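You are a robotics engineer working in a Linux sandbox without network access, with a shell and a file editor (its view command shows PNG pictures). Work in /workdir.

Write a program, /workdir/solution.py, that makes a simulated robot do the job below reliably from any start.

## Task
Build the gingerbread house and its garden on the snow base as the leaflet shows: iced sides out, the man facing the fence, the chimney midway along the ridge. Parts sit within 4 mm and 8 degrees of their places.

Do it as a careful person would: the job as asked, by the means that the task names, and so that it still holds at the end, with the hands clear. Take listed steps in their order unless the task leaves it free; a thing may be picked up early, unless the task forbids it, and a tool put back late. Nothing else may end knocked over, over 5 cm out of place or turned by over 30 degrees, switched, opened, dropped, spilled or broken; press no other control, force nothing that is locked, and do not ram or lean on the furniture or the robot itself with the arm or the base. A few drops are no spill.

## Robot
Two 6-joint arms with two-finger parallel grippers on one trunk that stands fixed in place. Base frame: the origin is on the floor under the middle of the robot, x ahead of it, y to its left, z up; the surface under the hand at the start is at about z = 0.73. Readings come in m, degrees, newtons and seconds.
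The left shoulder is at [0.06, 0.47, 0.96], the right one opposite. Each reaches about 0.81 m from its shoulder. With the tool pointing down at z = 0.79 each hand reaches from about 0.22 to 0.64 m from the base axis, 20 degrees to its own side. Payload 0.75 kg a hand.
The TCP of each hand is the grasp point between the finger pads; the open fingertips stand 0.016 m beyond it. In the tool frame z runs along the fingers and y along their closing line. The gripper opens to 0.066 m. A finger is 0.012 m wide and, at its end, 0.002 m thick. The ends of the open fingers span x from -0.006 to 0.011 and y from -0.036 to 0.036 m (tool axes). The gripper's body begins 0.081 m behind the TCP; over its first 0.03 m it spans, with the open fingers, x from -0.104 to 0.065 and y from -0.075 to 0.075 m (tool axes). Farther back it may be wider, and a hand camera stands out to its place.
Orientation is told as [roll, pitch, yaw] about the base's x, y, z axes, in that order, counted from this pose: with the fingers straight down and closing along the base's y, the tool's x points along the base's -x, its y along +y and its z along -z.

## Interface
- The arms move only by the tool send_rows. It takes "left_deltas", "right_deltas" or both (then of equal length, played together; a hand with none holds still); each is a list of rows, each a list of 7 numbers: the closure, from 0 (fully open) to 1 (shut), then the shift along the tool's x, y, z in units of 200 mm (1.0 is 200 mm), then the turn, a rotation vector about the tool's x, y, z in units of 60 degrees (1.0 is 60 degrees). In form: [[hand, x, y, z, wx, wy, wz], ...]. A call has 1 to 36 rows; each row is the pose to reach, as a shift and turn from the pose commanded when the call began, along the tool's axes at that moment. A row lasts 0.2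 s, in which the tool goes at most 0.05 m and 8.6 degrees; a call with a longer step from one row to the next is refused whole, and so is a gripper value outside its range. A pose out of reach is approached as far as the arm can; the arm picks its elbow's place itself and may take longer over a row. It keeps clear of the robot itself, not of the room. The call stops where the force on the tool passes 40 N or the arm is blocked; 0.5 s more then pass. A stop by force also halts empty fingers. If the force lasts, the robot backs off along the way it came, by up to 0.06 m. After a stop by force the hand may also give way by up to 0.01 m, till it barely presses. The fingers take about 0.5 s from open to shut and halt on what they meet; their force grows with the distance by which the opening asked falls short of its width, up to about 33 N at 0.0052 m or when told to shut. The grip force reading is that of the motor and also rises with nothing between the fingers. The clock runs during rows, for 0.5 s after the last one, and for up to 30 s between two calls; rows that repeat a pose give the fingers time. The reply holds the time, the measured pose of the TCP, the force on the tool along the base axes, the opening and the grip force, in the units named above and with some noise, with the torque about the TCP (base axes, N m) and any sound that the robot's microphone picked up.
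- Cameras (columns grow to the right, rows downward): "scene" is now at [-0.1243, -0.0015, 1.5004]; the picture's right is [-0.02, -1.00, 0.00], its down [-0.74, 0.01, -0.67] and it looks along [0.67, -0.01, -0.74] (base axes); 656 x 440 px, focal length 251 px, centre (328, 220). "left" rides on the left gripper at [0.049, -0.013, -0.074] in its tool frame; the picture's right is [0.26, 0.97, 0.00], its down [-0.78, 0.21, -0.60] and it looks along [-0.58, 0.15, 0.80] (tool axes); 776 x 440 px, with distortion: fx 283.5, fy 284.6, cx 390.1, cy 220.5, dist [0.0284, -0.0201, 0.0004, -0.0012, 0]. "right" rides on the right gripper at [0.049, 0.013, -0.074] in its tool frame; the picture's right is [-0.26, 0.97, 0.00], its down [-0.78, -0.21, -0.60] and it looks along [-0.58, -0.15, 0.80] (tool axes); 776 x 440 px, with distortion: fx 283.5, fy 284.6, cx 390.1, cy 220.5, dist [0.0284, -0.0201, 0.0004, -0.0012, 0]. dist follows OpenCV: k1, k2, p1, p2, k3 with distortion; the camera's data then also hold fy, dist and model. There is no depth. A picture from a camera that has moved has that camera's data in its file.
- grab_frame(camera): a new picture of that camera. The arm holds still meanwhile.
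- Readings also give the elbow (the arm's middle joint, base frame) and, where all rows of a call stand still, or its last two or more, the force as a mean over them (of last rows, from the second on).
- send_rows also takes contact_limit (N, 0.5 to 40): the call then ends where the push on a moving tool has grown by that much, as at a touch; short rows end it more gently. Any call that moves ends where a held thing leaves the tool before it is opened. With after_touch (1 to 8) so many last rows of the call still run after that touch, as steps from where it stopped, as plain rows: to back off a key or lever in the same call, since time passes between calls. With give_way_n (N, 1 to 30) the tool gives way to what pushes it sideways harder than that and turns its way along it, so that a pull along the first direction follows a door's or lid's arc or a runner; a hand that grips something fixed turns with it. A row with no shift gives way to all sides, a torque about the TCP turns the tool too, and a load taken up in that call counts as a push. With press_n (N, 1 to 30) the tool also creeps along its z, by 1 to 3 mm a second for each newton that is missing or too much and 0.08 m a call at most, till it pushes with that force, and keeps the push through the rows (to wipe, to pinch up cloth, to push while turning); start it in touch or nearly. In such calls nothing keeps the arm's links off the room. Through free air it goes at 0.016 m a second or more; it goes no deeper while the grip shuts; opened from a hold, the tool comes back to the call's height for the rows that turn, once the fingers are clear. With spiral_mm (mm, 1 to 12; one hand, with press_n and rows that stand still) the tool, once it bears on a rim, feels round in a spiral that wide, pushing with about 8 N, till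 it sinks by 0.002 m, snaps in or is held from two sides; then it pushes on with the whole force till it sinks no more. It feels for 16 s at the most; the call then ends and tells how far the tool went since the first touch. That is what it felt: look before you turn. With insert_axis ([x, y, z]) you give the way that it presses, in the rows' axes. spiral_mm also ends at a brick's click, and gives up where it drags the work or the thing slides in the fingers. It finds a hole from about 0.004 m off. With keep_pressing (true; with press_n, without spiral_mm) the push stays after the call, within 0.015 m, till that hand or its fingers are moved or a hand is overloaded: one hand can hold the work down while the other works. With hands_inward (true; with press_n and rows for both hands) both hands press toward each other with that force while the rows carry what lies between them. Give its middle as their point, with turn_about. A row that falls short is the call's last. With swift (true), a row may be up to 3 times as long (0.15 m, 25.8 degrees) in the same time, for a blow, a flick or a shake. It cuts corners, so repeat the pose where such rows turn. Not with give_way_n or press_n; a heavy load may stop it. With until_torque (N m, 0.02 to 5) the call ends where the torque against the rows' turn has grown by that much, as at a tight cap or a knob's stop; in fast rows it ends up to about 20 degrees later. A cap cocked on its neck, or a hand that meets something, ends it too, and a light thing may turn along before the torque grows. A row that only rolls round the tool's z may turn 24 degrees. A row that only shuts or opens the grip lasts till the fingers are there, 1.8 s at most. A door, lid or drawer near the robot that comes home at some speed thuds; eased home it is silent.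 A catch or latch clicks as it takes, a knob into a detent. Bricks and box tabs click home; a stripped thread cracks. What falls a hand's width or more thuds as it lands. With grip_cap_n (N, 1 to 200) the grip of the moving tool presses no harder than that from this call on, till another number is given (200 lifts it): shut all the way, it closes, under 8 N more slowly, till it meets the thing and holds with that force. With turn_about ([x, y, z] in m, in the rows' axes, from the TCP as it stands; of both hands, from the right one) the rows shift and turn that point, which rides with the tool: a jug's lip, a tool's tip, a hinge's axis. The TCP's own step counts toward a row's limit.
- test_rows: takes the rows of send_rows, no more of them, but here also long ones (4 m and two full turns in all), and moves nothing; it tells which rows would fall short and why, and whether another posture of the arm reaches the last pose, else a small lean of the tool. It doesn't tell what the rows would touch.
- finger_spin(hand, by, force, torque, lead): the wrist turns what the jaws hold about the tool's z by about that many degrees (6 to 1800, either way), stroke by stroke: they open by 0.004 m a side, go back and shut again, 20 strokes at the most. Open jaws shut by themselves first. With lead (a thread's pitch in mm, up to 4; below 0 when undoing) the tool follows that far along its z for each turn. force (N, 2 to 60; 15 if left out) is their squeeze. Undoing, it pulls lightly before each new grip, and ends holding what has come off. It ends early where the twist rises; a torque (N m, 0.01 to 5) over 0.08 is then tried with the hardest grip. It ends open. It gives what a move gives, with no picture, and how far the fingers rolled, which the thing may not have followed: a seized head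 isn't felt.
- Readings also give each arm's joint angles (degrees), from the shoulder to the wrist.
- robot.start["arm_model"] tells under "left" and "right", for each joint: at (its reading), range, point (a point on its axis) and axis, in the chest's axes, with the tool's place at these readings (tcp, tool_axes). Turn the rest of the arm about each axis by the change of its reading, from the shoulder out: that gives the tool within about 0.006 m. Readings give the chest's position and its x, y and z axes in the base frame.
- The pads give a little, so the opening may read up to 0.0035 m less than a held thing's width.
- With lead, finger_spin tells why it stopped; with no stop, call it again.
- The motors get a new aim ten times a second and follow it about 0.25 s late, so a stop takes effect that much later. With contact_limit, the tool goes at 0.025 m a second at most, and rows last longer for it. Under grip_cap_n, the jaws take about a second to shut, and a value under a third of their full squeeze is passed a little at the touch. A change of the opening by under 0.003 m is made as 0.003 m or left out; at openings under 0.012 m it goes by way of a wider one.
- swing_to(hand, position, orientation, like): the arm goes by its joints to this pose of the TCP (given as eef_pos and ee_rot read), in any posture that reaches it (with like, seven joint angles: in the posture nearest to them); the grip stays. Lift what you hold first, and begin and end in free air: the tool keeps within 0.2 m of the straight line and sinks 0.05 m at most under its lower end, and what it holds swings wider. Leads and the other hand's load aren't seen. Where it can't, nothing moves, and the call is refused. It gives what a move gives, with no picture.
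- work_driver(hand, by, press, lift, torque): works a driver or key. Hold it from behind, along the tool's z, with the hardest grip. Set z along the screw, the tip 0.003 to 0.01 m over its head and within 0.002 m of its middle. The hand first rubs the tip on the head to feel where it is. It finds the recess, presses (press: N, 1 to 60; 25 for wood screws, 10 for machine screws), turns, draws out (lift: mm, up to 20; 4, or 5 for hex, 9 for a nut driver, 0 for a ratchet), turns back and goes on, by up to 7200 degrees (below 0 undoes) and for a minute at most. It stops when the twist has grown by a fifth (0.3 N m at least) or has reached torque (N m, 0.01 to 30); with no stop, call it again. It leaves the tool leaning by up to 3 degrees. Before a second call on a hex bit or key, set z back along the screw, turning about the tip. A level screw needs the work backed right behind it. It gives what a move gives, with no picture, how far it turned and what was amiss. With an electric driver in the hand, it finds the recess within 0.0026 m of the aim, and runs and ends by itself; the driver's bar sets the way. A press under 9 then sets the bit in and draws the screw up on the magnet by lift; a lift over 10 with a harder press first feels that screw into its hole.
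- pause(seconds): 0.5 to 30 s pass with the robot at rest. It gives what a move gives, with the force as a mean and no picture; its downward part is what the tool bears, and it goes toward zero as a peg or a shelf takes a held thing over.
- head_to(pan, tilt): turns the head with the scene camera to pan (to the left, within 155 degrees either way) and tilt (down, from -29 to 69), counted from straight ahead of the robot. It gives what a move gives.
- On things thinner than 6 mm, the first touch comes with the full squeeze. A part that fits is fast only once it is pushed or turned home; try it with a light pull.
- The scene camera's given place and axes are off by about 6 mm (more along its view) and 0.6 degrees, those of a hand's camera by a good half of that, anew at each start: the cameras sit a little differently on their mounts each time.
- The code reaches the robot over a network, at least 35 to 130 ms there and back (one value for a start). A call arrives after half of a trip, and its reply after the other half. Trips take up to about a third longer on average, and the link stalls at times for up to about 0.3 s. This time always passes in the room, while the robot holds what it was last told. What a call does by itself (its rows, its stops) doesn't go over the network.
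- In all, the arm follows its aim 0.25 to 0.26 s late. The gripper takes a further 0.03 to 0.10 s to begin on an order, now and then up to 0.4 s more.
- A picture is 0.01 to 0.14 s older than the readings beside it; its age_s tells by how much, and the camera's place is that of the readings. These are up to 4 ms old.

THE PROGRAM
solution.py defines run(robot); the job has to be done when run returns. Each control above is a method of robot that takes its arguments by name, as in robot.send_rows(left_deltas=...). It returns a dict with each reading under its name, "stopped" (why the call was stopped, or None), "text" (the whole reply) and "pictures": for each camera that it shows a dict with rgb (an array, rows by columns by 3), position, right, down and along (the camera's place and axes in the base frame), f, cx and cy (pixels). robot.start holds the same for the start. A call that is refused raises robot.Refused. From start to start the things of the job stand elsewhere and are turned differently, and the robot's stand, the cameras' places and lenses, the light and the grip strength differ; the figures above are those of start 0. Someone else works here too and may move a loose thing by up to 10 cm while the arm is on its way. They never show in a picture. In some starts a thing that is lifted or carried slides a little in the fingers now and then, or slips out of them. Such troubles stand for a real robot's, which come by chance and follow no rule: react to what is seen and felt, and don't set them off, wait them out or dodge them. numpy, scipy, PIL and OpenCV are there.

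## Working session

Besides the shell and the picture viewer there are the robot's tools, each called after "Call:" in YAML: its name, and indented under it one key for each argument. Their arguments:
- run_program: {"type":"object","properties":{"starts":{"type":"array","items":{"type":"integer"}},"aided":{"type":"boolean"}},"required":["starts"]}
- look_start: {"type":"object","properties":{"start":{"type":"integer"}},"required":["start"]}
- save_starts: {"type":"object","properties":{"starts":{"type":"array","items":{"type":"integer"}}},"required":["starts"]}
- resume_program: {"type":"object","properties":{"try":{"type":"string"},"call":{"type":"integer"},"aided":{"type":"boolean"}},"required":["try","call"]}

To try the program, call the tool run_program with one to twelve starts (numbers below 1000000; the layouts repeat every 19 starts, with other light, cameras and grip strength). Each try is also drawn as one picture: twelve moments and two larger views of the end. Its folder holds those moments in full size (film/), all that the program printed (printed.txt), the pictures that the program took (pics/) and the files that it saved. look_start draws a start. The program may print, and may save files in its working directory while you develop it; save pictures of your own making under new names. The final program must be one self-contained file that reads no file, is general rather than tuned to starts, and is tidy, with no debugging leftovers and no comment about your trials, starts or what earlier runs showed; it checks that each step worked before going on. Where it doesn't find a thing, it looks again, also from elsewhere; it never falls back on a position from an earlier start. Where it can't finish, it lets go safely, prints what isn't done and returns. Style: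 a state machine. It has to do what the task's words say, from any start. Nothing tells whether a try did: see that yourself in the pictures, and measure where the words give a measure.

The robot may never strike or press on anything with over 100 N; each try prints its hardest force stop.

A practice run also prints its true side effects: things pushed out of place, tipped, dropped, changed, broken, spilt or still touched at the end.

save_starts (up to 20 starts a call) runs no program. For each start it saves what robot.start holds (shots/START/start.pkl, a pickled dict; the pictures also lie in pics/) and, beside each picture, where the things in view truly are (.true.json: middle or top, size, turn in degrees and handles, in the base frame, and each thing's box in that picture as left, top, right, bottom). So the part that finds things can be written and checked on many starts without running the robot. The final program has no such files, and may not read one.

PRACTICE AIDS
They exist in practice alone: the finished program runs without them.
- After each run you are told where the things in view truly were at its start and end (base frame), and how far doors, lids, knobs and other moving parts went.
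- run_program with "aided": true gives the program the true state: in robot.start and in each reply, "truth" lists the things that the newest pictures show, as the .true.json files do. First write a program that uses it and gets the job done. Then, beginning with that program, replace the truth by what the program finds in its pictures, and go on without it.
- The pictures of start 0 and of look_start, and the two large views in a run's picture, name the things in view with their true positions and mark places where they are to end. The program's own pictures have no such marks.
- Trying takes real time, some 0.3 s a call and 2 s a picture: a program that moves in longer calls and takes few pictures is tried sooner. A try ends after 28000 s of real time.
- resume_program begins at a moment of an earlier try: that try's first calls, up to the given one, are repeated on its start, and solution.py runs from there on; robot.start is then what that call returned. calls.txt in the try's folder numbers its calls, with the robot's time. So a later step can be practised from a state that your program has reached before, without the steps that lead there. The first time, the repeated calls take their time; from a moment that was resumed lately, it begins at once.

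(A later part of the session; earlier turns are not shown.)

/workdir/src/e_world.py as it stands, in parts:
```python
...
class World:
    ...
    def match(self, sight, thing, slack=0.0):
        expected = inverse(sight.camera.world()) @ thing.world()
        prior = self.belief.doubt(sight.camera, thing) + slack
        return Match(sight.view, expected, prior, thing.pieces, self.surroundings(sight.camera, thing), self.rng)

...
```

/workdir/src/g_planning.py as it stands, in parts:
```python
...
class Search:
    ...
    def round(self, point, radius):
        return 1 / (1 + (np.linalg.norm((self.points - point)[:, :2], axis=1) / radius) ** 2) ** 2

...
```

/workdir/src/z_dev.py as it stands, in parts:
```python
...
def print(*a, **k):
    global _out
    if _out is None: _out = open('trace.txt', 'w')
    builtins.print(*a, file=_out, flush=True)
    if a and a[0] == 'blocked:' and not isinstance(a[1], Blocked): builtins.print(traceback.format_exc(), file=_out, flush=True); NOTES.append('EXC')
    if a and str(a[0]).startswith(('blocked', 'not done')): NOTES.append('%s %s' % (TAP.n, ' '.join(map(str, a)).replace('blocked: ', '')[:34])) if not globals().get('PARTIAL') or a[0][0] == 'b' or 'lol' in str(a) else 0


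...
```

```bash
cd /workdir; awk '/FAKE drop .* fence/{p=1} p' runs/047_start111/trace.txt | grep -v "^      \(base\|mat\|plate rack\|garden rack\|block\) \|^FINAL\|^not done\|seat #\|nudge" | cut -c1-190 | head -32; python3 - <<'EOF'
import pickle,numpy as np
L=pickle.load(open('/workdir/runs/047_start111/log.pkl','rb'))
for n in (703,704,705,706,707,708,709):
    name,kw,r=L['calls'][n-1]
    print(n,name,{k:len(v) for k,v in kw.items() if 'deltas' in k})
    if name=='send_rows':
        for h in ('left','right'):
            if h+'_deltas' in kw: print('   ',h,r[h+'_eef_pos'],r[h+'_ee_rot'],r[h+'_contact_force'],r[h+'_joint angles'])
print(L['calls'][706][2]['text'][:700]); print(np.round(L['calls'][706][1]['right_deltas'][:4],3))
EOF
```

```text
FAKE drop right fence bring 0.72 [ 410.8 -129.6  796.1]
NOTE_DROP [right fence] call 690 t=1172 real=1771 cpu=188
CHOOSE [right fence] call 691 t=1174 real=1774 cpu=188
BEGIN_SEARCH [right fence] call 691 t=1174 real=1774 cpu=188
SCAN [right fence] call 694 t=1184 real=1781 cpu=189
EXAMINE [right fence] call 697 t=1191 real=1789 cpu=191
    berths [-15, -9, -46]
    identify fence near [ 395.1 -144.6  751.7] e125 [ 393.7 -148.7  746. ] [ 0.3  0.5 10. ] true [ 390. -147.  741.] -39.0 90
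CHOOSE [right fence] call 701 t=1201 real=1805 cpu=198
    grasp right [ 16.7  11.   13.5   0.  180.    0. ] 1.4  [ 393.7 -148.7  746. ]
APPROACH [right fence] call 701 t=1201 real=1805 cpu=199
      fence ok | #703r e45 q0.85 s135 z1.4 d0.6/5.4
      fence ok | #705r e49 q0.83 s158 z1.1 d0.2/0.9
GRIP [right fence] call 705 t=1211 real=1812 cpu=199
   STOP 707 stopped in row 1 (right hand): the force on the tool passed its limit at 112 N (the readings are from after the stop); the commanded pose is now the measured one
   TEXT 707 heard: thud
blocked: stopped in row 1 (right hand): the force on the tool passed its limit at 112 N (the readings are from after the stop); the commanded pose is now the measured one
BACK_OFF [right fence] call 707 t=1213 real=1816 cpu=199
CHOOSE [right fence] call 709 t=1217 real=1820 cpu=199
CHOOSE [right fence] call 709 t=1217 real=1820 cpu=200
CHOOSE [right fence] call 709 t=1217 real=1821 cpu=200
CHOOSE [right fence] call 709 t=1217 real=1822 cpu=201
CHOOSE [right fence] call 709 t=1217 real=1822 cpu=201
CHOOSE [right fence] call 709 t=1217 real=1823 cpu=202
REVIEW [None] call 709 t=1217 real=1823 cpu=202
      wall ok | #711l e2 q0.88 s2 z0.4 d0.2/0.0
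      roof ok | #711l e19 q0.70 s114 z3.6 d10.2/13.0
      roof NO | #711l e-7 q0.03 s9 z0.2 d0.1/0.0
      chimney NO | #711l e-13 q0.10 s22 z1.5 d0.9/0.3
      forked tree NO | #711l e-11 q0.00 s13 z0.0 d0.0/0.0
      forked tree ok | #711l e0 q0.39 s4 z0.2 d0.0/0.1
      pointed tree NO | #711l e-7 q0.00 s8 z0.0 d0.0/0.0
703 grab_frame {}
704 send_rows {'right_deltas': 2}
    right [0.3777, -0.1355, 0.7698] [-1.3, 2.8, 142.1] [-0.2, 0.1, 0.8] [47.6, 36.9, 0.0, 93.6, -3.7, 48.1, -92.1]
705 grab_frame {}
706 send_rows {'right_deltas': 2}
    right [0.3782, -0.1356, 0.7679] [-1.0, 2.6, 142.4] [-8.4, -9.6, 16.1] [47.5, 37.4, 0.0, 93.1, -3.4, 48.4, -92.7]
707 send_rows {'right_deltas': 2}
    right [0.3811, -0.1344, 0.7679] [-1.3, 2.4, 142.1] [3.2, 2.5, -0.9] [47.2, 37.6, 0.0, 92.7, -3.1, 48.3, -92.9]
708 send_rows {'left_deltas': 8}
    left [0.2445, 0.5297, 1.0851] [2.3, 1.8, 4.4] [-1.1, -0.4, -2.6] [-15.2, -30.2, 0.0, 113.4, -2.6, 98.2, -11.3]
709 send_rows {'right_deltas': 8}
    right [0.3793, -0.137, 0.8053] [-0.8, 2.7, 142.0] [0.5, -1.0, -2.3] [47.4, 33.0, 0.0, 92.5, -3.4, 53.4, -92.7]
t: 1213.0
left_eef_pos: [0.2438, 0.5283, 1.0515]
left_ee_rot: [2.3, 1.3, 4.0]
left_contact_force: [0.9, 0.7, 0.6]
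left_ft_torque: [-0.04, 0.0, 0.01]
left_opening: 0.0659
left_gripper_force: 0.0
left_joint angles: [-15.0, -31.2, 0.0, 120.6, -2.5, 91.5, -11.2]
left_elbow: [-0.0411, 0.4428, 1.2469]
right_eef_pos: [0.3811, -0.1344, 0.7679]
right_ee_rot: [-1.3, 2.4, 142.1]
right_contact_force: [3.2, 2.5, -0.9]
right_ft_torque: [0.13, -0.05, 0.02]
right_opening: 0.0552
right_gripper_force: 0.6
right_joint angles: [47.2, 37.6, 0.0, 92.7, -3.1, 48.3, -92.9]
right_elbow: [0.2159, -0.301, 1.1611]
right joints allow a turn about the tool's z of: [260.0, -80.0]
chest position: [-0.0001, -0.0001, 0.9601]
[[ 0.121 -0.     0.002  0.007 -0.002 -0.     0.005]
 [ 0.121 -0.002  0.006  0.026 -0.007 -0.001  0.008]]
```

```bash
cd /workdir && cat > drops.py <<'EOF'
"""One line for each drop: where it fell and how the recovery went."""
import sys,glob,re
for f in sorted(glob.glob(f'runs/{sys.argv[1]}_start*/trace.txt')):
    if len(sys.argv)>2 and f.split('start')[1].split('/')[0] not in sys.argv[2].split(','): continue
    L=open(f).read().split('\n'); print('==',f[9:-10]); i=0
    while i<len(L):
        m=re.match(r'NOTE_DROP \[(.*?)\] call (\d+)',L[i])
        if m:
            fake=[l for l in L[max(0,i-3):i] if l.startswith('FAKE')]; out=[]; j=i+1; end='?'
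            while j<len(L) and not L[j].startswith('NOTE_DROP'):
                l=L[j]; s=re.match(r'([A-Z_]+) \[(.*?)\] call (\d+)',l)
                if s and s[1] in('HAND_OVER','SET_DOWN','BEGIN_SEARCH','GRIP','BACK_OFF'): out.append({'HAND_OVER':'H','SET_DOWN':'D','BEGIN_SEARCH':'S','GRIP':'g','BACK_OFF':'!'}[s[1]])
                if s and s[2]!=m[1]: end='GAVE UP @'+s[3]; break
                k=re.match(r'    identify .* e(-?\d+) ',l)
                if k: out.append('(%s)'%k[1])
                if 'RESULT' in l and ' True ' in l: end='ok'; break
                j+=1
            print('  ',m[2],m[1][:16],' '.join(fake[0].split()[-6:-3][:0] or re.findall(r'(grip|bring|align) ([\d.]+)',fake[0])[0]) if fake else 'REAL',''.join(out)[:90],end)
        i+=1
EOF
python3 drops.py 047
```

```text
== start100
   88 right wall align 0.28 S(115) ok
   155 front gable bring 0.8 S(-15)(22)gHgHg ok
   291 right roof panel bring 0.39 S(76)gHgHg ok
   413 chimney align 0.56 S(64) ok
   608 left fence bring 0.24 S(70)g ok
== start101
   366 left forked tree bring 0.19 S(70)ggHgHg ok
   589 man bring 0.18 S(27)g ?
   610 man REAL S(45)gHDS(74)gHgHg ok
   753 right fence bring 0.9 S(4)(39)g ok
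== start103
   83 right wall grip 0.75 S(68)g ok
   214 left roof panel align 0.5 S(47)gHgHgHgDS(0)(80)gHg ok
   440 right roof panel bring 0.22 S(79)gHgHgDS(24)gHgHgHgHg ok
   920 right pointed tr bring 0.88 S(50)! GAVE UP @935
   983 left fence bring 0.56 S(80)g ok
   1039 right fence grip 0.56 S(8)ggggS(92) GAVE UP @1103
== start105
   367 left pointed tre bring 0.0 S(37)g ok
   421 right pointed tr bring 0.44 S(53)g ok
   506 left fence bring 0.33 S(85)g ok
== start106
   163 front gable grip 0.4 S(0)(34)g ok
   262 right roof panel bring 0.95 S(56)g ok
   376 chimney align 0.66 S(6)(26)S(0)(0)(20) ok
   436 left forked tree align 0.11 S(72) ok
   465 right forked tre bring 0.51 S(81)gHgHg ok
   586 right pointed tr align 0.7 S(40) ok
== start107
   55 left wall bring 0.48 S(49)g ok
   118 right wall bring 0.23 S(95) GAVE UP @128
   169 left forked tree align 0.62 S(70) ok
   318 left fence bring 0.36 S(77)g ok
== start110
   95 right wall grip 0.76 S(38)g ok
   218 left roof panel bring 0.73 S(87)gHg ok
   408 right forked tre grip 0.45 S(82)gHgHgHgHgHgHg ok
   737 left fence bring 0.42 S(54)g ok
   800 right fence align 0.72 S(42) ok
== start111
   87 right wall bring 1.0 S(113) ok
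   114 back gable bring 0.92 S(100) ok
   211 right roof panel bring 0.61 S(35)gHgHgHgHg ok
   363 chimney grip 0.47 S(60)g ok
   461 right forked tre bring 0.64 S(45)gHgHg ok
   690 right fence bring 0.72 S(125)g! GAVE UP @709
== start114
   141 back gable align 0.6 S(38) ok
   165 front gable grip 0.39 S(48)g ok
   298 chimney bring 0.81 S(51) GAVE UP @309
   319 left forked tree grip 0.11 S(43)g ok
   378 right forked tre bring 0.56 S(77)g ok
   474 right pointed tr bring 0.31 S(26)g ok
   532 man bring 0.32 S(74)ggHg ok
   610 left fence bring 0.2 S(66)g ok
   672 right fence bring 0.03 S(91)g ok
== start99
   57 left wall bring 0.62 S(72)g ok
   186 back gable align 0.72 S(-16)(-30)(0)(0)(-11)S(-18)(-18)(-9)(-5)(-33)S(-17)(-14)! GAVE UP @281
   677 right forked tre bring 0.17 S(57)g ok
   765 right pointed tr bring 0.52 S(74)gHgHg ok
   855 man grip 0.23 S(46)g ok
```

```bash
cd /workdir && ls && ls src && wc -l src/*.py && cat src/h_builder.py
```

```text
build.sh
crop.py
dev.py
drops.py
dump.py
exp
fin.py
jumps.py
mont.py
old
pics
res.py
runs
shots
show.py
solution.py
src
start0
sub.py
tmp
tr.py
a_geometry.py
b_shapes.py
c_vision.py
d_belief.py
e_world.py
f_motion.py
g_planning.py
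h_builder.py
z_dev.py
   157 src/a_geometry.py
   318 src/b_shapes.py
   311 src/c_vision.py
    96 src/d_belief.py
   246 src/e_world.py
   207 src/f_motion.py
   608 src/g_planning.py
   583 src/h_builder.py
   189 src/z_dev.py
  2715 total
# ---------------------------------------------------------------- the state machine

PARKED = {name: shift(250, side * 520, 1050) @ pose(FINGERS_DOWN) for name, side in zip(HANDS, (1, -1))}
HEAD_POSES = ((0, 48), (12, 42), (-12, 54))
GRIP_FORCE = {"wall": 20, "front gable": 20, "back gable": 20, "roof": 20, "lollipop": 12}
LIGHT_GRIP_FORCE = 15
RECKONING_ERRORS = (ArithmeticError, LookupError, TypeError, ValueError)
PAD_STIFFNESS = 5.0  # N/mm; fingers that are told to shut fully meet a thin part with their whole force


def shake(count, degrees):
    """A small circling of the wrist over some rows, which dies away at the end."""
    phase = np.arange(count) * 2 * np.pi / 4.5
    size = np.radians(degrees) * np.clip((count - 1 - np.arange(count)) / 2, 0, 1)
    return np.outer(size * np.cos(phase), np.eye(6)[3]) + np.outer(size * np.sin(phase), np.eye(6)[4])


def differ(a, b, distance, angle):
    return (np.array(gap(a, b)) > (distance, angle)).any()


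class Builder:
    """Each state is a method that does one step, checks it and returns the next state."""

    def __init__(self, robot):
        self.world, self.spots, self.attempts = World(), leaflet(), Counter()
        self.rig = Rig(robot, self.world)
        self.wanted = self.spot = self.part = self.hand = self.grasp = self.hold = self.variant = self.search = None
        self.passes = self.jams = 0

    def run(self, state):
        while state:
            try:
                state = state()
            except (Blocked, *RECKONING_ERRORS) as trouble:
                print("blocked:", trouble)
                state = self.back_off
            except Dropped:
                state = self.note_drop
        for spot in self.spots:
            if not spot.done:
                print("not done:", spot.name)

    # ---- helpers

    def may(self, attempt, times):
        """Counts an attempt, and tells whether it is within its allowance."""
        self.attempts[attempt] += 1
        return self.attempts[attempt] <= times

    def again(self, attempt, times):
        """The same for an attempt within the present try at a place."""
        return self.may((attempt, self.wanted, self.wanted.tries), times)

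    def travel(self, hand, goal, opening=None):
        """Takes a hand to a pose by a clear way; its fingers narrow at the start or widen at the end."""
        other = self.world.other(hand)
        try:
            path = route(self.rig, hand, goal)
        except Blocked:
            if other.held or goal is PARKED[hand.name]:
                raise
            self.park(other)
            path = route(self.rig, hand, goal)
        widen = opening is not None and opening > hand.opening + 2
        if opening is not None and not widen:
            self.rig.set_opening(hand, opening)
        if differ(hand.tool.world(), goal, 1, 1):
            self.rig.play({hand: paced(hand.name, path, 22.0 if hand.held else 35.0)})
        if widen:
            self.rig.grip(hand, opening)

    def park(self, *hands):
        for hand in sorted(hands, key=lambda hand: -hand.tool.world()[2, 3]):
            if gap(hand.tool.world(), PARKED[hand.name])[0] > 60:
                self.travel(hand, PARKED[hand.name])

    def withdraw(self, hand, way):
        tool = shift(*way) @ hand.tool.world()
        self.rig.glide(hand, leaned(hand, tool, tool[:3, 3], elbow=26.0)[0], pace=6.0)

    def squeeze(self, hand):
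        """Shuts the fingers on the part; tells whether they hold something of its width."""
        force = GRIP_FORCE.get(self.part.name, LIGHT_GRIP_FORCE)
        with suppress(Blocked):
            self.rig.grip(hand, min(hand.grasp.width, 6) - force / PAD_STIFFNESS, grip_cap_n=force)
        return hand.grips() and -7 < hand.opening - hand.grasp.width < 5

    def draw_off(self, hand):
        self.withdraw(hand, -hand.tool.world()[:3, 2] * (hand.grasp.depth(self.part) + 15))

    def let_go(self, hand):
        hand.held = None
        self.rig.grip(hand, hand.grasp.opening)
        self.draw_off(hand)

    def study(self, hands, *things):
        """Takes pictures with the hands' cameras; returns the evidence for each of the things."""
        for hand in hands:
            self.rig.look(hand)
            if not hand.held and hand.opening > 60 and hand.calibrations < 3:
                hand.calibrations += self.world.calibrate(hand)
        return [self.world.observe(hands, thing, self.world.slacks(thing)) for thing in things]

    def study_seat(self):
        """Looks with both hands' cameras; returns the evidence for the base, each built mate and the part."""
        spot = self.spot
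        landmarks = [other.part for other in self.spots if other.done and other in (*spot.mates, *spot.close)]
        return self.study(list(self.world.hands.values()), self.world.base, *landmarks, self.part)

    def peer(self, points, weights, earlier):
        """Looks at weighted points from a side that earlier cameras didn't; returns the hand that looked."""
        world = self.world
        for hand, tool in plan_look(world, points, weights, [camera[:3, 3] for camera in earlier])[:5]:
            with suppress(NoWay):
                self.travel(hand, tool, FULL_OPENING)
                self.study([hand], world.base, *world.racks.values(), world.mat)
                return hand
        raise NoWay("no view of the place")

    def watch(self, tools, place):
        """Sends the idle hand to where it sees the part at a place, clear of the other's poses."""
        for vantage in plan_watch(self.world, self.hand, self.part, place, tools)[:6]:
            with suppress(NoWay):
                return self.travel(self.world.other(self.hand), vantage, FULL_OPENING)

    def set_pin(self, pin):
        """Lowers a hand's shut finger tips from just over the base into their slot."""
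        hand, base, rig = pin.hand, self.world.base, self.rig
        for _ in range(4):
            over = shift(z=9) @ pin.tool(base.world())
            rig.settle(hand, over, TIP, (2, 1, 3))
            rig.nudge(hand, TIP, carry(over, TIP), [Z, base.world()[:3, 0]], 1.0)
            rig.glide(hand, shift(z=-12) @ over, pace=4.0, free=False)
            if pin.height(base) < -2:
                return
            rig.glide(hand, shift(z=5) @ over, pace=4.0)
            self.study([hand], base)
        raise Blocked("the finger tips miss the slot")

    def pull_pins(self, pins):
        """Lifts the finger tips out of their slots; where they stick, the shoulder alone pulls on."""
        rig, hands = self.rig, [pin.hand for pin in pins]
        rig.play({hand: paced(hand.name, rig.line(hand, shift(z=35) @ hand.tool.world()), 8.0) for hand in hands}, False)
        for pin in pins * 2:
            if pin.height(self.world.base) < 10:
                rig.sink(pin.hand, carry(pin.hand.tool.world(), TIP), -25)
        if min(pin.height(self.world.base) for pin in pins) < 10:
            raise Blocked("the finger tips stick in the slot")

    def obstacles(self, part):
        return Obstacles(scenery(self.world, [part] + [spot.part for spot in self.spot.close if spot.done]))

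    def targets(self):
        """The place that is to be filled, and the free ones where its part may stop over."""
        return [self.wanted] + [spot for spot in self.wanted.stopovers if not spot.done]

    def grip_tool(self, back=0.0):
        """The tool's pose for gripping the part, or so far back from it."""
        tool = taking(self.hand, self.part, self.grasp)[0] @ shift(z=-back)
        return leaned(self.hand, tool, tool[:3, 3], elbow=28.0)[0]

    def seat(self, back=0.0):
        """The part's pose so far back from where it is to be let go."""
        return self.world.base.world() @ shift(*self.spot.drift()) @ self.spot.short(self.variant, back)

    def seat_tool(self, back):
        tool = self.seat(back) @ inverse(self.part.local)
        return leaned(self.hand, tool, carry(self.seat(back), self.spot.lead), elbow=24.0)[0]

    def short_of_seat(self):
        """How far the held part's lead is from its seat: along its way in, and across it."""
        miss = carry(inverse(self.seat()) @ self.part.world(), self.spot.lead) - self.spot.lead
        return -miss @ self.spot.way, np.linalg.norm(np.cross(miss, self.spot.way))

    def hold_changed(self):
        return differ(inverse(self.hold) @ shift(*TIP), inverse(self.part.local) @ shift(*TIP), 4, 8)

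    def way_out(self):
        """The direction in which the part comes free."""
        seated = max(self.spot.error(self.part, self.world.base)) < 20
        return -self.part.world()[:3, :3] @ self.spot.way if seated else Z

    def reopen(self, spot, located):
        """Puts a disturbed place back on the list, unless something that is built rests on its part."""
        if not any(other.done and spot in other.mates for other in self.spots):
            spot.done, spot.part.located = False, located

    def onward(self):
        return self.steer if self.world.holder() else self.choose

    # ---- states: getting ready

    def survey(self):
        """Finds the mat, the racks and the base in the head's picture, from another angle if need be."""
        world = self.world
        if not self.may("survey", 8):
            return self.finish
        self.park(*world.hands.values())
        head = self.rig.look_around(*HEAD_POSES[(self.attempts["survey"] - 1) % len(HEAD_POSES)])
        world.observe([head], world.mat)
        for thing in (*world.racks.values(), world.base):
            if not thing.located or world.observe([head], thing, world.slacks(thing)[:2]) < -2:
                guesses = [shift(x, y) @ thing.local for x, y in disc(0, 0, 75, 8)]
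                guesses += [thing.local @ turn(Z, yaw) for yaw in range(0, 360, 20) if thing is world.base or not yaw]
                thing.located = world.hunt([head], thing, guesses, lying(45, 7)) > 5 or thing is not world.base
        if not world.base.located:
            return self.survey
        return self.steer if world.holder() else self.take_bearings

    def take_bearings(self):
        """Learns each arm's errors by looking at its rack and at the base."""
        world = self.world
        for hand, rack in zip(world.hands.values(), world.racks.values()):
            for thing, height, swivel in ((rack, 200, 0), (world.base, 150, 35), (world.base, 110, -35)):
                point = thing.world()[:3, 3] - 45 * unit((thing.centre() - SHOULDER[hand.name]) * (1, 1, 0))
                built = thing is world.base and any(spot.done for spot in self.spots)
                self.travel(hand, above(hand, point, height + 90 * built, swivel), FULL_OPENING)
                evidence, = self.study([hand], thing)
            if evidence <= 0:
                world.base.located = False
                return self.survey
            self.park(hand)
        return self.choose

    def choose(self):
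        """Takes up the leaflet's next step, with the part and the grasp that suit it best."""
        world = self.world
        due = (spot for spot in self.spots if not spot.done and spot.ready())
        spot = self.spot = self.wanted = next((spot for spot in due if spot.tries < spot.most_tries), None)
        if spot is None:
            return self.review if self.may("review", 2) else self.finish
        used = [other.part for other in self.spots if other.done]
        parts = [part for part in world.parts if part.name == spot.kind and part not in used]
        self.part = next((part for part in parts if not part.located and part.searches < 3), None)
        if self.part:
            return self.begin_search
        parts = [part for part in parts if part.located]
        if parts and differ(world.base.world(), stage(world, spot.hand), 22, 8) and self.may(("slide", spot.hand), 6):
            return self.slide_base
        spot.tries += 1
        self.passes = 0
        plans = [(*plan_pick(world, part, spot, self.obstacles(part)), part) for part in parts]
        _, found, part = min(plans, key=lambda plan: plan[0] - 50 * (plan[2] is spot.part), default=(0, None, None))
        if found is None:
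            return self.choose
        spot.part, self.part, (self.hand, self.grasp) = part, part, found
        return self.approach

    def slide_base(self):
        """Turns and shifts the base toward where the hand that builds next can reach all places."""
        world, rig = self.world, self.rig
        path, pins = plan_slide(world, stage(world, self.spot.hand), self.spots)
        self.park(*world.hands.values())
        for pin in pins:
            for height in (45, 16):
                self.travel(pin.hand, shift(z=height) @ pin.tool(world.base.world()), 0.0)
                if self.study([pin.hand], world.base)[0] <= 0:
                    return self.survey
            self.set_pin(pin)
        path = [world.base.world() @ inverse(path[0]) @ base for base in path]
        goal = path[-1]
        for _ in range(2):
            rig.play({pin.hand: [pin.hand.solve(shift(z=-2.5) @ pin.tool(base)) for base in path] for pin in pins}, False)
            world.base.settle(world.mat, inverse(world.mat.world()) @ goal, lying(8, 4))
            if self.study([pin.hand for pin in pins], world.base)[0] <= 0 or not differ(world.base.world(), goal, 8, 3):
                break
            onward = goal @ inverse(world.base.world()) @ path[-1]
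            path = [blend(path[-1], onward, share) for share in (0.3, 0.6, 0.9)]
        self.pull_pins(pins)
        evidence, = self.study([pin.hand for pin in pins], world.base)
        self.park(*world.hands.values())
        return self.choose if evidence > 0 else self.survey

    # ---- states: finding a part

    def begin_search(self):
        """Takes hints from the head's picture of where a missing part may be."""
        world, part = self.world, self.part
        cameras = self.search.cameras if part.searches else []
        part.searches += 1
        self.park(*world.hands.values())
        head = self.rig.look_around()
        for thing in (world.mat, world.base):
            world.observe([head], thing)
        self.search = Search(world, part, self.spots, world.clues(head), cameras)
        return self.scan

    def scan(self):
        """Looks over the likeliest part of the table for a patch of the missing part's colour."""
        search = self.search
        if len(search.cameras) >= 5 * self.part.searches:
            return self.choose
        hand = self.peer(search.points, search.weights, search.cameras)
        return self.examine if search.take_in(self.world.clues(hand)) else self.scan

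    def examine(self):
        """Looks at a patch from two more sides, and works out how the part lies there."""
        world, part, spot = self.world, self.part, self.spot
        clues, near = [self.search.clues], self.search.patches[-1]
        points = near + lifted(disc(0, 0, part.radius * 0.4, 8), 4)
        for _ in range(2):
            clues.append(world.clues(self.peer(points, np.ones(len(points)), [clue.camera for clue in clues])))
        part.located = world.identify(part, clues, near, self.search.berths) > 8
        if not part.located:
            return self.scan
        if max(spot.error(part, world.base)) > 12:
            return self.choose
        part.settle(world.base, inverse(world.base.world()) @ part.world(), spread(2, 3), shift(*part.middle))
        spot.part = part
        return self.inspect

    # ---- states: taking a part

    def approach(self):
        """Looks at the part from some way off and from just over it."""
        world, hand, part = self.world, self.hand, self.part
        giver, before = world.holder(), part.local
        for backs, least in (((45, 25, 8), -3), ((8,), 0)):
            tools = [self.grip_tool(self.grasp.depth(part) + back) for back in backs]
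            self.travel(hand, next((tool for tool in tools if joint_margin(hand.solve(tool)) > -2), tools[0]), self.grasp.opening)
            things = [part] if giver else [part.parent, part]
            evidence = self.study([hand, giver] if giver else [hand], *things)
            if evidence[-1] <= least and not giver:
                if evidence[0] < -5 and self.may(("survey for", part), 1):
                    return self.survey
                part.located, part.searches = False, 0
                return self.choose
            if differ(before @ shift(*part.middle), part.local @ shift(*part.middle), 9, 15):
                return self.onward()
        return self.grip

    def grip(self):
        """Closes on the part, gets it clear and sees how it sits between the fingers."""
        hand, part, grasp, rig = self.hand, self.part, self.grasp, self.rig
        giver, tool, way_out = self.world.holder(), self.grip_tool(), self.way_out()
        rig.glide(hand, tool @ shift(z=-6), pace=8.0)
        if grasp.sink:
            rig.settle(hand, tool @ shift(z=-6), TIP, (2, 1, 3))
            rig.glide(hand, shift(z=-grasp.sink) @ tool, pace=3.0, free=False)
        else:
            rig.glide(hand, tool, pace=4.0)
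            rig.settle(hand, tool, TIP, (1.5, 1.2, 1.5), 2)
        hand.held, hand.grasp = giver and part, grasp
        if not self.squeeze(hand):
            self.let_go(hand)
            return self.onward()
        planned = grasp.tool @ shift(*TIP)
        slip = to_twist(inverse(planned) @ inverse(part.world()) @ hand.tool.world() @ shift(*TIP))
        held = planned @ from_twist(slip * ((1, 0, 1, 1, 1, 1) if part.name == "lollipop" else (1, 0, 1, 0, 1, 0)))
        doubt = spread((1.2, 0.3, 1.2), (2, 2, 1) if grasp.final else 5)
        part.settle(hand.tool, shift(*TIP) @ inverse(held), doubt, held)
        hand.held = part
        if giver:
            self.let_go(giver)
        elif grasp.sink:
            self.withdraw(hand, lifting(self.world, hand) * 32)
        else:
            self.withdraw(hand, way_out * (40 if part.name == "lollipop" else max(32, self.spot.depth + 8)))
        self.study([hand, giver] if giver else [hand], part)
        return self.steer

    def steer(self):
        """Decides whether the part can go to its place as it is held."""
        hand = self.hand = self.world.holder()
        self.hold, self.jams = self.part.local, 0
        if not self.again("steer", 10):
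            return self.set_down
        hold = Grasp(inverse(self.hold), hand.grasp.width, 0.0)
        for spot in self.targets() if hand.grasp.final else ():
            self.variant = placing(self.world, hand, spot, hold, self.obstacles(self.part))[1]
            if self.variant is not None:
                self.spot = spot
                return self.bring
        return self.hand_over if self.passes < 6 else self.set_down

    def hand_over(self):
        """Holds the part out to the other hand, for a better grasp."""
        giver, taker = self.hand, self.world.other(self.hand)
        self.passes += 1
        plans = (plan_handover(self.world, giver, spot, self.obstacles(self.part)) for spot in self.targets())
        found = next(filter(None, plans), None)
        if found is None:
            return self.set_down
        self.park(taker)
        self.travel(giver, found[1] @ inverse(self.part.local))
        self.hand, self.grasp = taker, found[0]
        return self.approach

    # ---- states: putting a part in its place

    def bring(self):
        """Makes sure that the base is still there, and carries the part to over its place."""
        if self.world.match(self.rig.look_around(), self.world.base, lying(3, 1)).evidence < -5:
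            return self.survey
        self.travel(self.hand, self.seat_tool(self.spot.hover))
        return self.post

    def post(self):
        """Sends the idle hand to where it can watch the part go in, and checks how the part is held."""
        world, hand, part, spot = self.world, self.hand, self.part, self.spot
        tools = [self.seat_tool(back) for back in (spot.depth + 6, 0, spot.hover + 40)]
        tools.append(tools[1] @ shift(z=-hand.grasp.depth(part) - 20))
        self.watch(tools, self.seat(spot.depth + 6))
        base_seen, *mates_seen, part_seen = self.study_seat()
        if base_seen <= 0:
            return self.survey
        for mate, seen in zip(spot.mates, mates_seen):
            if seen < -12:
                self.reopen(mate, False)
        if not spot.ready():
            return self.set_down
        if part_seen <= 0 or part.strayed:
            part_seen, part.strayed = world.rethink_hold(hand), False
        return self.align if part_seen > 0 and not self.hold_changed() else self.steer

    def align(self):
        """Lines the part up by eye, just short of where it engages."""
        hand, spot, rig = self.hand, self.spot, self.rig
        if spot.hover > spot.depth + 25 and not self.jams:
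            rig.glide(hand, self.seat_tool(spot.hover - 5), pace=5.0)
        rig.glide(hand, self.seat_tool(spot.depth + 6), pace=5.0)
        if self.study_seat()[-1] <= 0 or self.hold_changed():
            self.withdraw(hand, self.way_out() * 12)
            return self.steer
        for back in (3, 2.5, 2):
            rig.glide(hand, self.seat_tool(spot.depth + back), pace=3.0)
            if self.short_of_seat()[1] < 2:
                break
        lead, mouth = carry(self.part.local, spot.lead), carry(self.seat(spot.depth), spot.lead)
        if spot.kind != "lollipop":
            rig.nudge(hand, lead, mouth, [self.seat()[:3, :3] @ spot.way])
            return self.balance if spot.kind == "chimney" else self.insert
        rig.dip(hand, lead, mouth, 3.5)
        left, aside = self.short_of_seat()
        if left < spot.depth - 1.5 and aside < 4:
            return self.balance
        return self.align if self.again("dip", 8) else self.steer

    def insert(self):
        """Eases the part home in short pushes with a slight shake, and sees whether it is home."""
        hand, spot, rig = self.hand, self.spot, self.rig
        stalls, left = 0, self.short_of_seat()[0]
        while left > 0.7 and stalls < 2:
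            entering = left > spot.depth - 4 or stalls
            path = paced(hand.name, rig.line(hand, self.seat_tool(max(left - 8, -1.5))), 1.0 if entering else 2.5)
            path += path[-1:] * 6 * stalls
            rig.play({hand: path}, False, shake(len(path), (0.3 + 0.15 * (self.jams + stalls)) * bool(entering)))
            before, left = left, self.short_of_seat()[0]
            stalls = stalls + 1 if left > before - 3 else 0
        self.world.belief.loosen(self.world.base, lying(0.7, 0.3))
        if self.study_seat()[-1] < -3:
            self.withdraw(hand, self.way_out() * (spot.depth + 6))
            return self.steer
        self.jams += 1
        left = self.short_of_seat()[0]
        engaged = left < spot.depth - 4
        if left < 2.5 or engaged and self.jams > 4:
            return self.release
        if self.jams > 4:
            self.withdraw(hand, self.way_out() * 15)
            return self.steer
        return self.insert if engaged and self.jams % 2 else self.align

    def balance(self):
        """Lowers a part that nothing guides (chimney, lollipop) to just over its seat, and keeps it centred."""
        hand, rig = self.hand, self.rig
        for _ in range(5):
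            left = self.short_of_seat()[0]
            if left < 1:
                break
            rig.sink(hand, self.seat()[:3, 3], min(left, 3.0))
            rig.nudge(hand, self.part.local[:3, 3], self.seat()[:3, 3], [Z], 0.8)
        if self.study_seat()[-1] < -3 or self.short_of_seat()[0] > self.spot.depth - 4:
            self.withdraw(hand, Z * (self.spot.depth + 6))
            return self.steer
        rig.nudge(hand, self.part.local[:3, 3], self.seat()[:3, 3], [Z])
        return self.release

    def release(self):
        """Opens the fingers as far as there is room; if they are caught between two parts, it tries higher up."""
        hand, part, width = self.hand, self.part, self.hand.grasp.width
        obstacles = Obstacles(scenery(self.world, [part]))
        opening = next((width + more for more in (14, 11)
                        if obstacles.clearance(gripper(hand.tool.world(), width + more)) > 2), width + 7)
        hand.held = None
        self.rig.grip(hand, opening)
        if hand.opening < min(opening - 3, width + 4) and self.again("open", 2):
            self.squeeze(hand)
            self.withdraw(hand, self.way_out() * 6)
            return self.release
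        doubt = spread((0.8, 0.8, 0.4), 6) if part.name == "lollipop" else spread(1.2, 2.5)
        part.settle(self.world.base, shift(*self.spot.drift()) @ self.variant, doubt, shift(*self.spot.lead))
        self.draw_off(hand)
        return self.inspect

    def inspect(self):
        """Checks that the part sits as the leaflet shows."""
        part, spot = self.part, self.spot
        part.located, part.searches = self.study_seat()[-1] > 0, 0
        distance, angle = spot.error(part, self.world.base)
        spot.done = spot is self.wanted and part.located and distance < 3.2 and angle < spot.slant
        if not spot.done and part.located and spot.kind == "roof" and distance < 12 and self.again("press", 2):
            return self.press
        if spot.kind == "lollipop" and part.located and spot.slant < angle < 15:
            spot.let_go[:2, 3] = 0.8 * spot.let_go[:2, 3] - 0.3 * unit(part.local[:2, 2])
        return self.choose

    def press(self):
        """Presses a roof panel that stands proud down onto its pegs."""
        hand, rig = self.world.hands[self.spot.hand], self.rig
        point = carry(self.part.world(), (0, 58, 3))
        tool = above(hand, point, 0.0) @ shift(*-TIP)
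        self.travel(hand, shift(z=30) @ tool, 0.0)
        self.study_seat()
        point, before = carry(self.part.world(), (0, 58, 3)), point
        rig.glide(hand, shift(*point - before + 4 * Z) @ tool, pace=6.0)
        goal = carry(self.world.base.world() @ self.spot.local, (0, 58, 3)) - 3 * Z
        path = paced(hand.name, rig.line(hand, shift(*goal - before) @ tool), 2.0)
        rig.play({hand: path + path[-1:] * 6}, False, shake(len(path) + 6, 0.4))
        self.withdraw(hand, 40 * Z)
        self.part.settle(self.world.base, self.spot.local, spread(1.5, 3), shift(*self.spot.lead))
        return self.inspect

    def review(self):
        """Looks the work over from three sides, and takes up again what has been disturbed."""
        world, cameras = self.world, []
        done = [spot for spot in self.spots if spot.done]
        evidence = np.zeros(len(done))
        for _ in range(3 * bool(done)):
            points = np.array([spot.part.centre() + 12 * Z for spot in done])
            hand = self.peer(points, 1 / (1 + evidence.clip(0) / 10), cameras)
            cameras.append(hand.camera.world())
            evidence += [world.observe([hand], spot.part, world.slacks(spot.part)) for spot in done]
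        for spot, seen in zip(done, evidence):
            distance, angle = spot.error(spot.part, world.base)
            if seen < -8 or distance > 4 or angle > spot.slant + 1.5:
                self.reopen(spot, seen > 0)
        return self.finish if all(spot.done for spot in done) else self.choose

    # ---- states: mishaps and the end

    def note_drop(self):
        """Gives up a part that has left the fingers as missing, near where it fell."""
        self.world.lose(self.part)
        for hand in self.world.hands.values():
            hand.held = None
        self.withdraw(self.hand, 25 * Z)
        return self.choose

    def set_down(self):
        """Lowers the held part onto a free patch and lets go of it."""
        hand = self.world.holder()
        found = plan_set_down(self.world, hand)
        if found is None:
            raise NoWay("no free patch to set the part down on")
        self.travel(hand, shift(z=30) @ found[0])
        self.rig.glide(hand, found[0], pace=4.0, free=False)
        self.world.lose(self.part)
        self.let_go(hand)
        return self.begin_search

    def back_off(self):
        """Draws both hands back from whatever stopped them."""
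        if not self.may("mishap", 30):
            return self.finish if self.may("finish", 3) else None
        for hand in self.world.hands.values():
            with suppress(Blocked):
                self.withdraw(hand, 35 * (self.way_out() if hand.held else unit(Z - 2 * hand.tool.world()[:3, 2])))
        return self.onward()

    def finish(self):
        """Lets go of what is still held, and takes the hands clear."""
        if self.world.holder():
            self.set_down()
        self.park(*self.world.hands.values())


def run(robot):
    builder = Builder(robot)
    builder.run(builder.survey)
```

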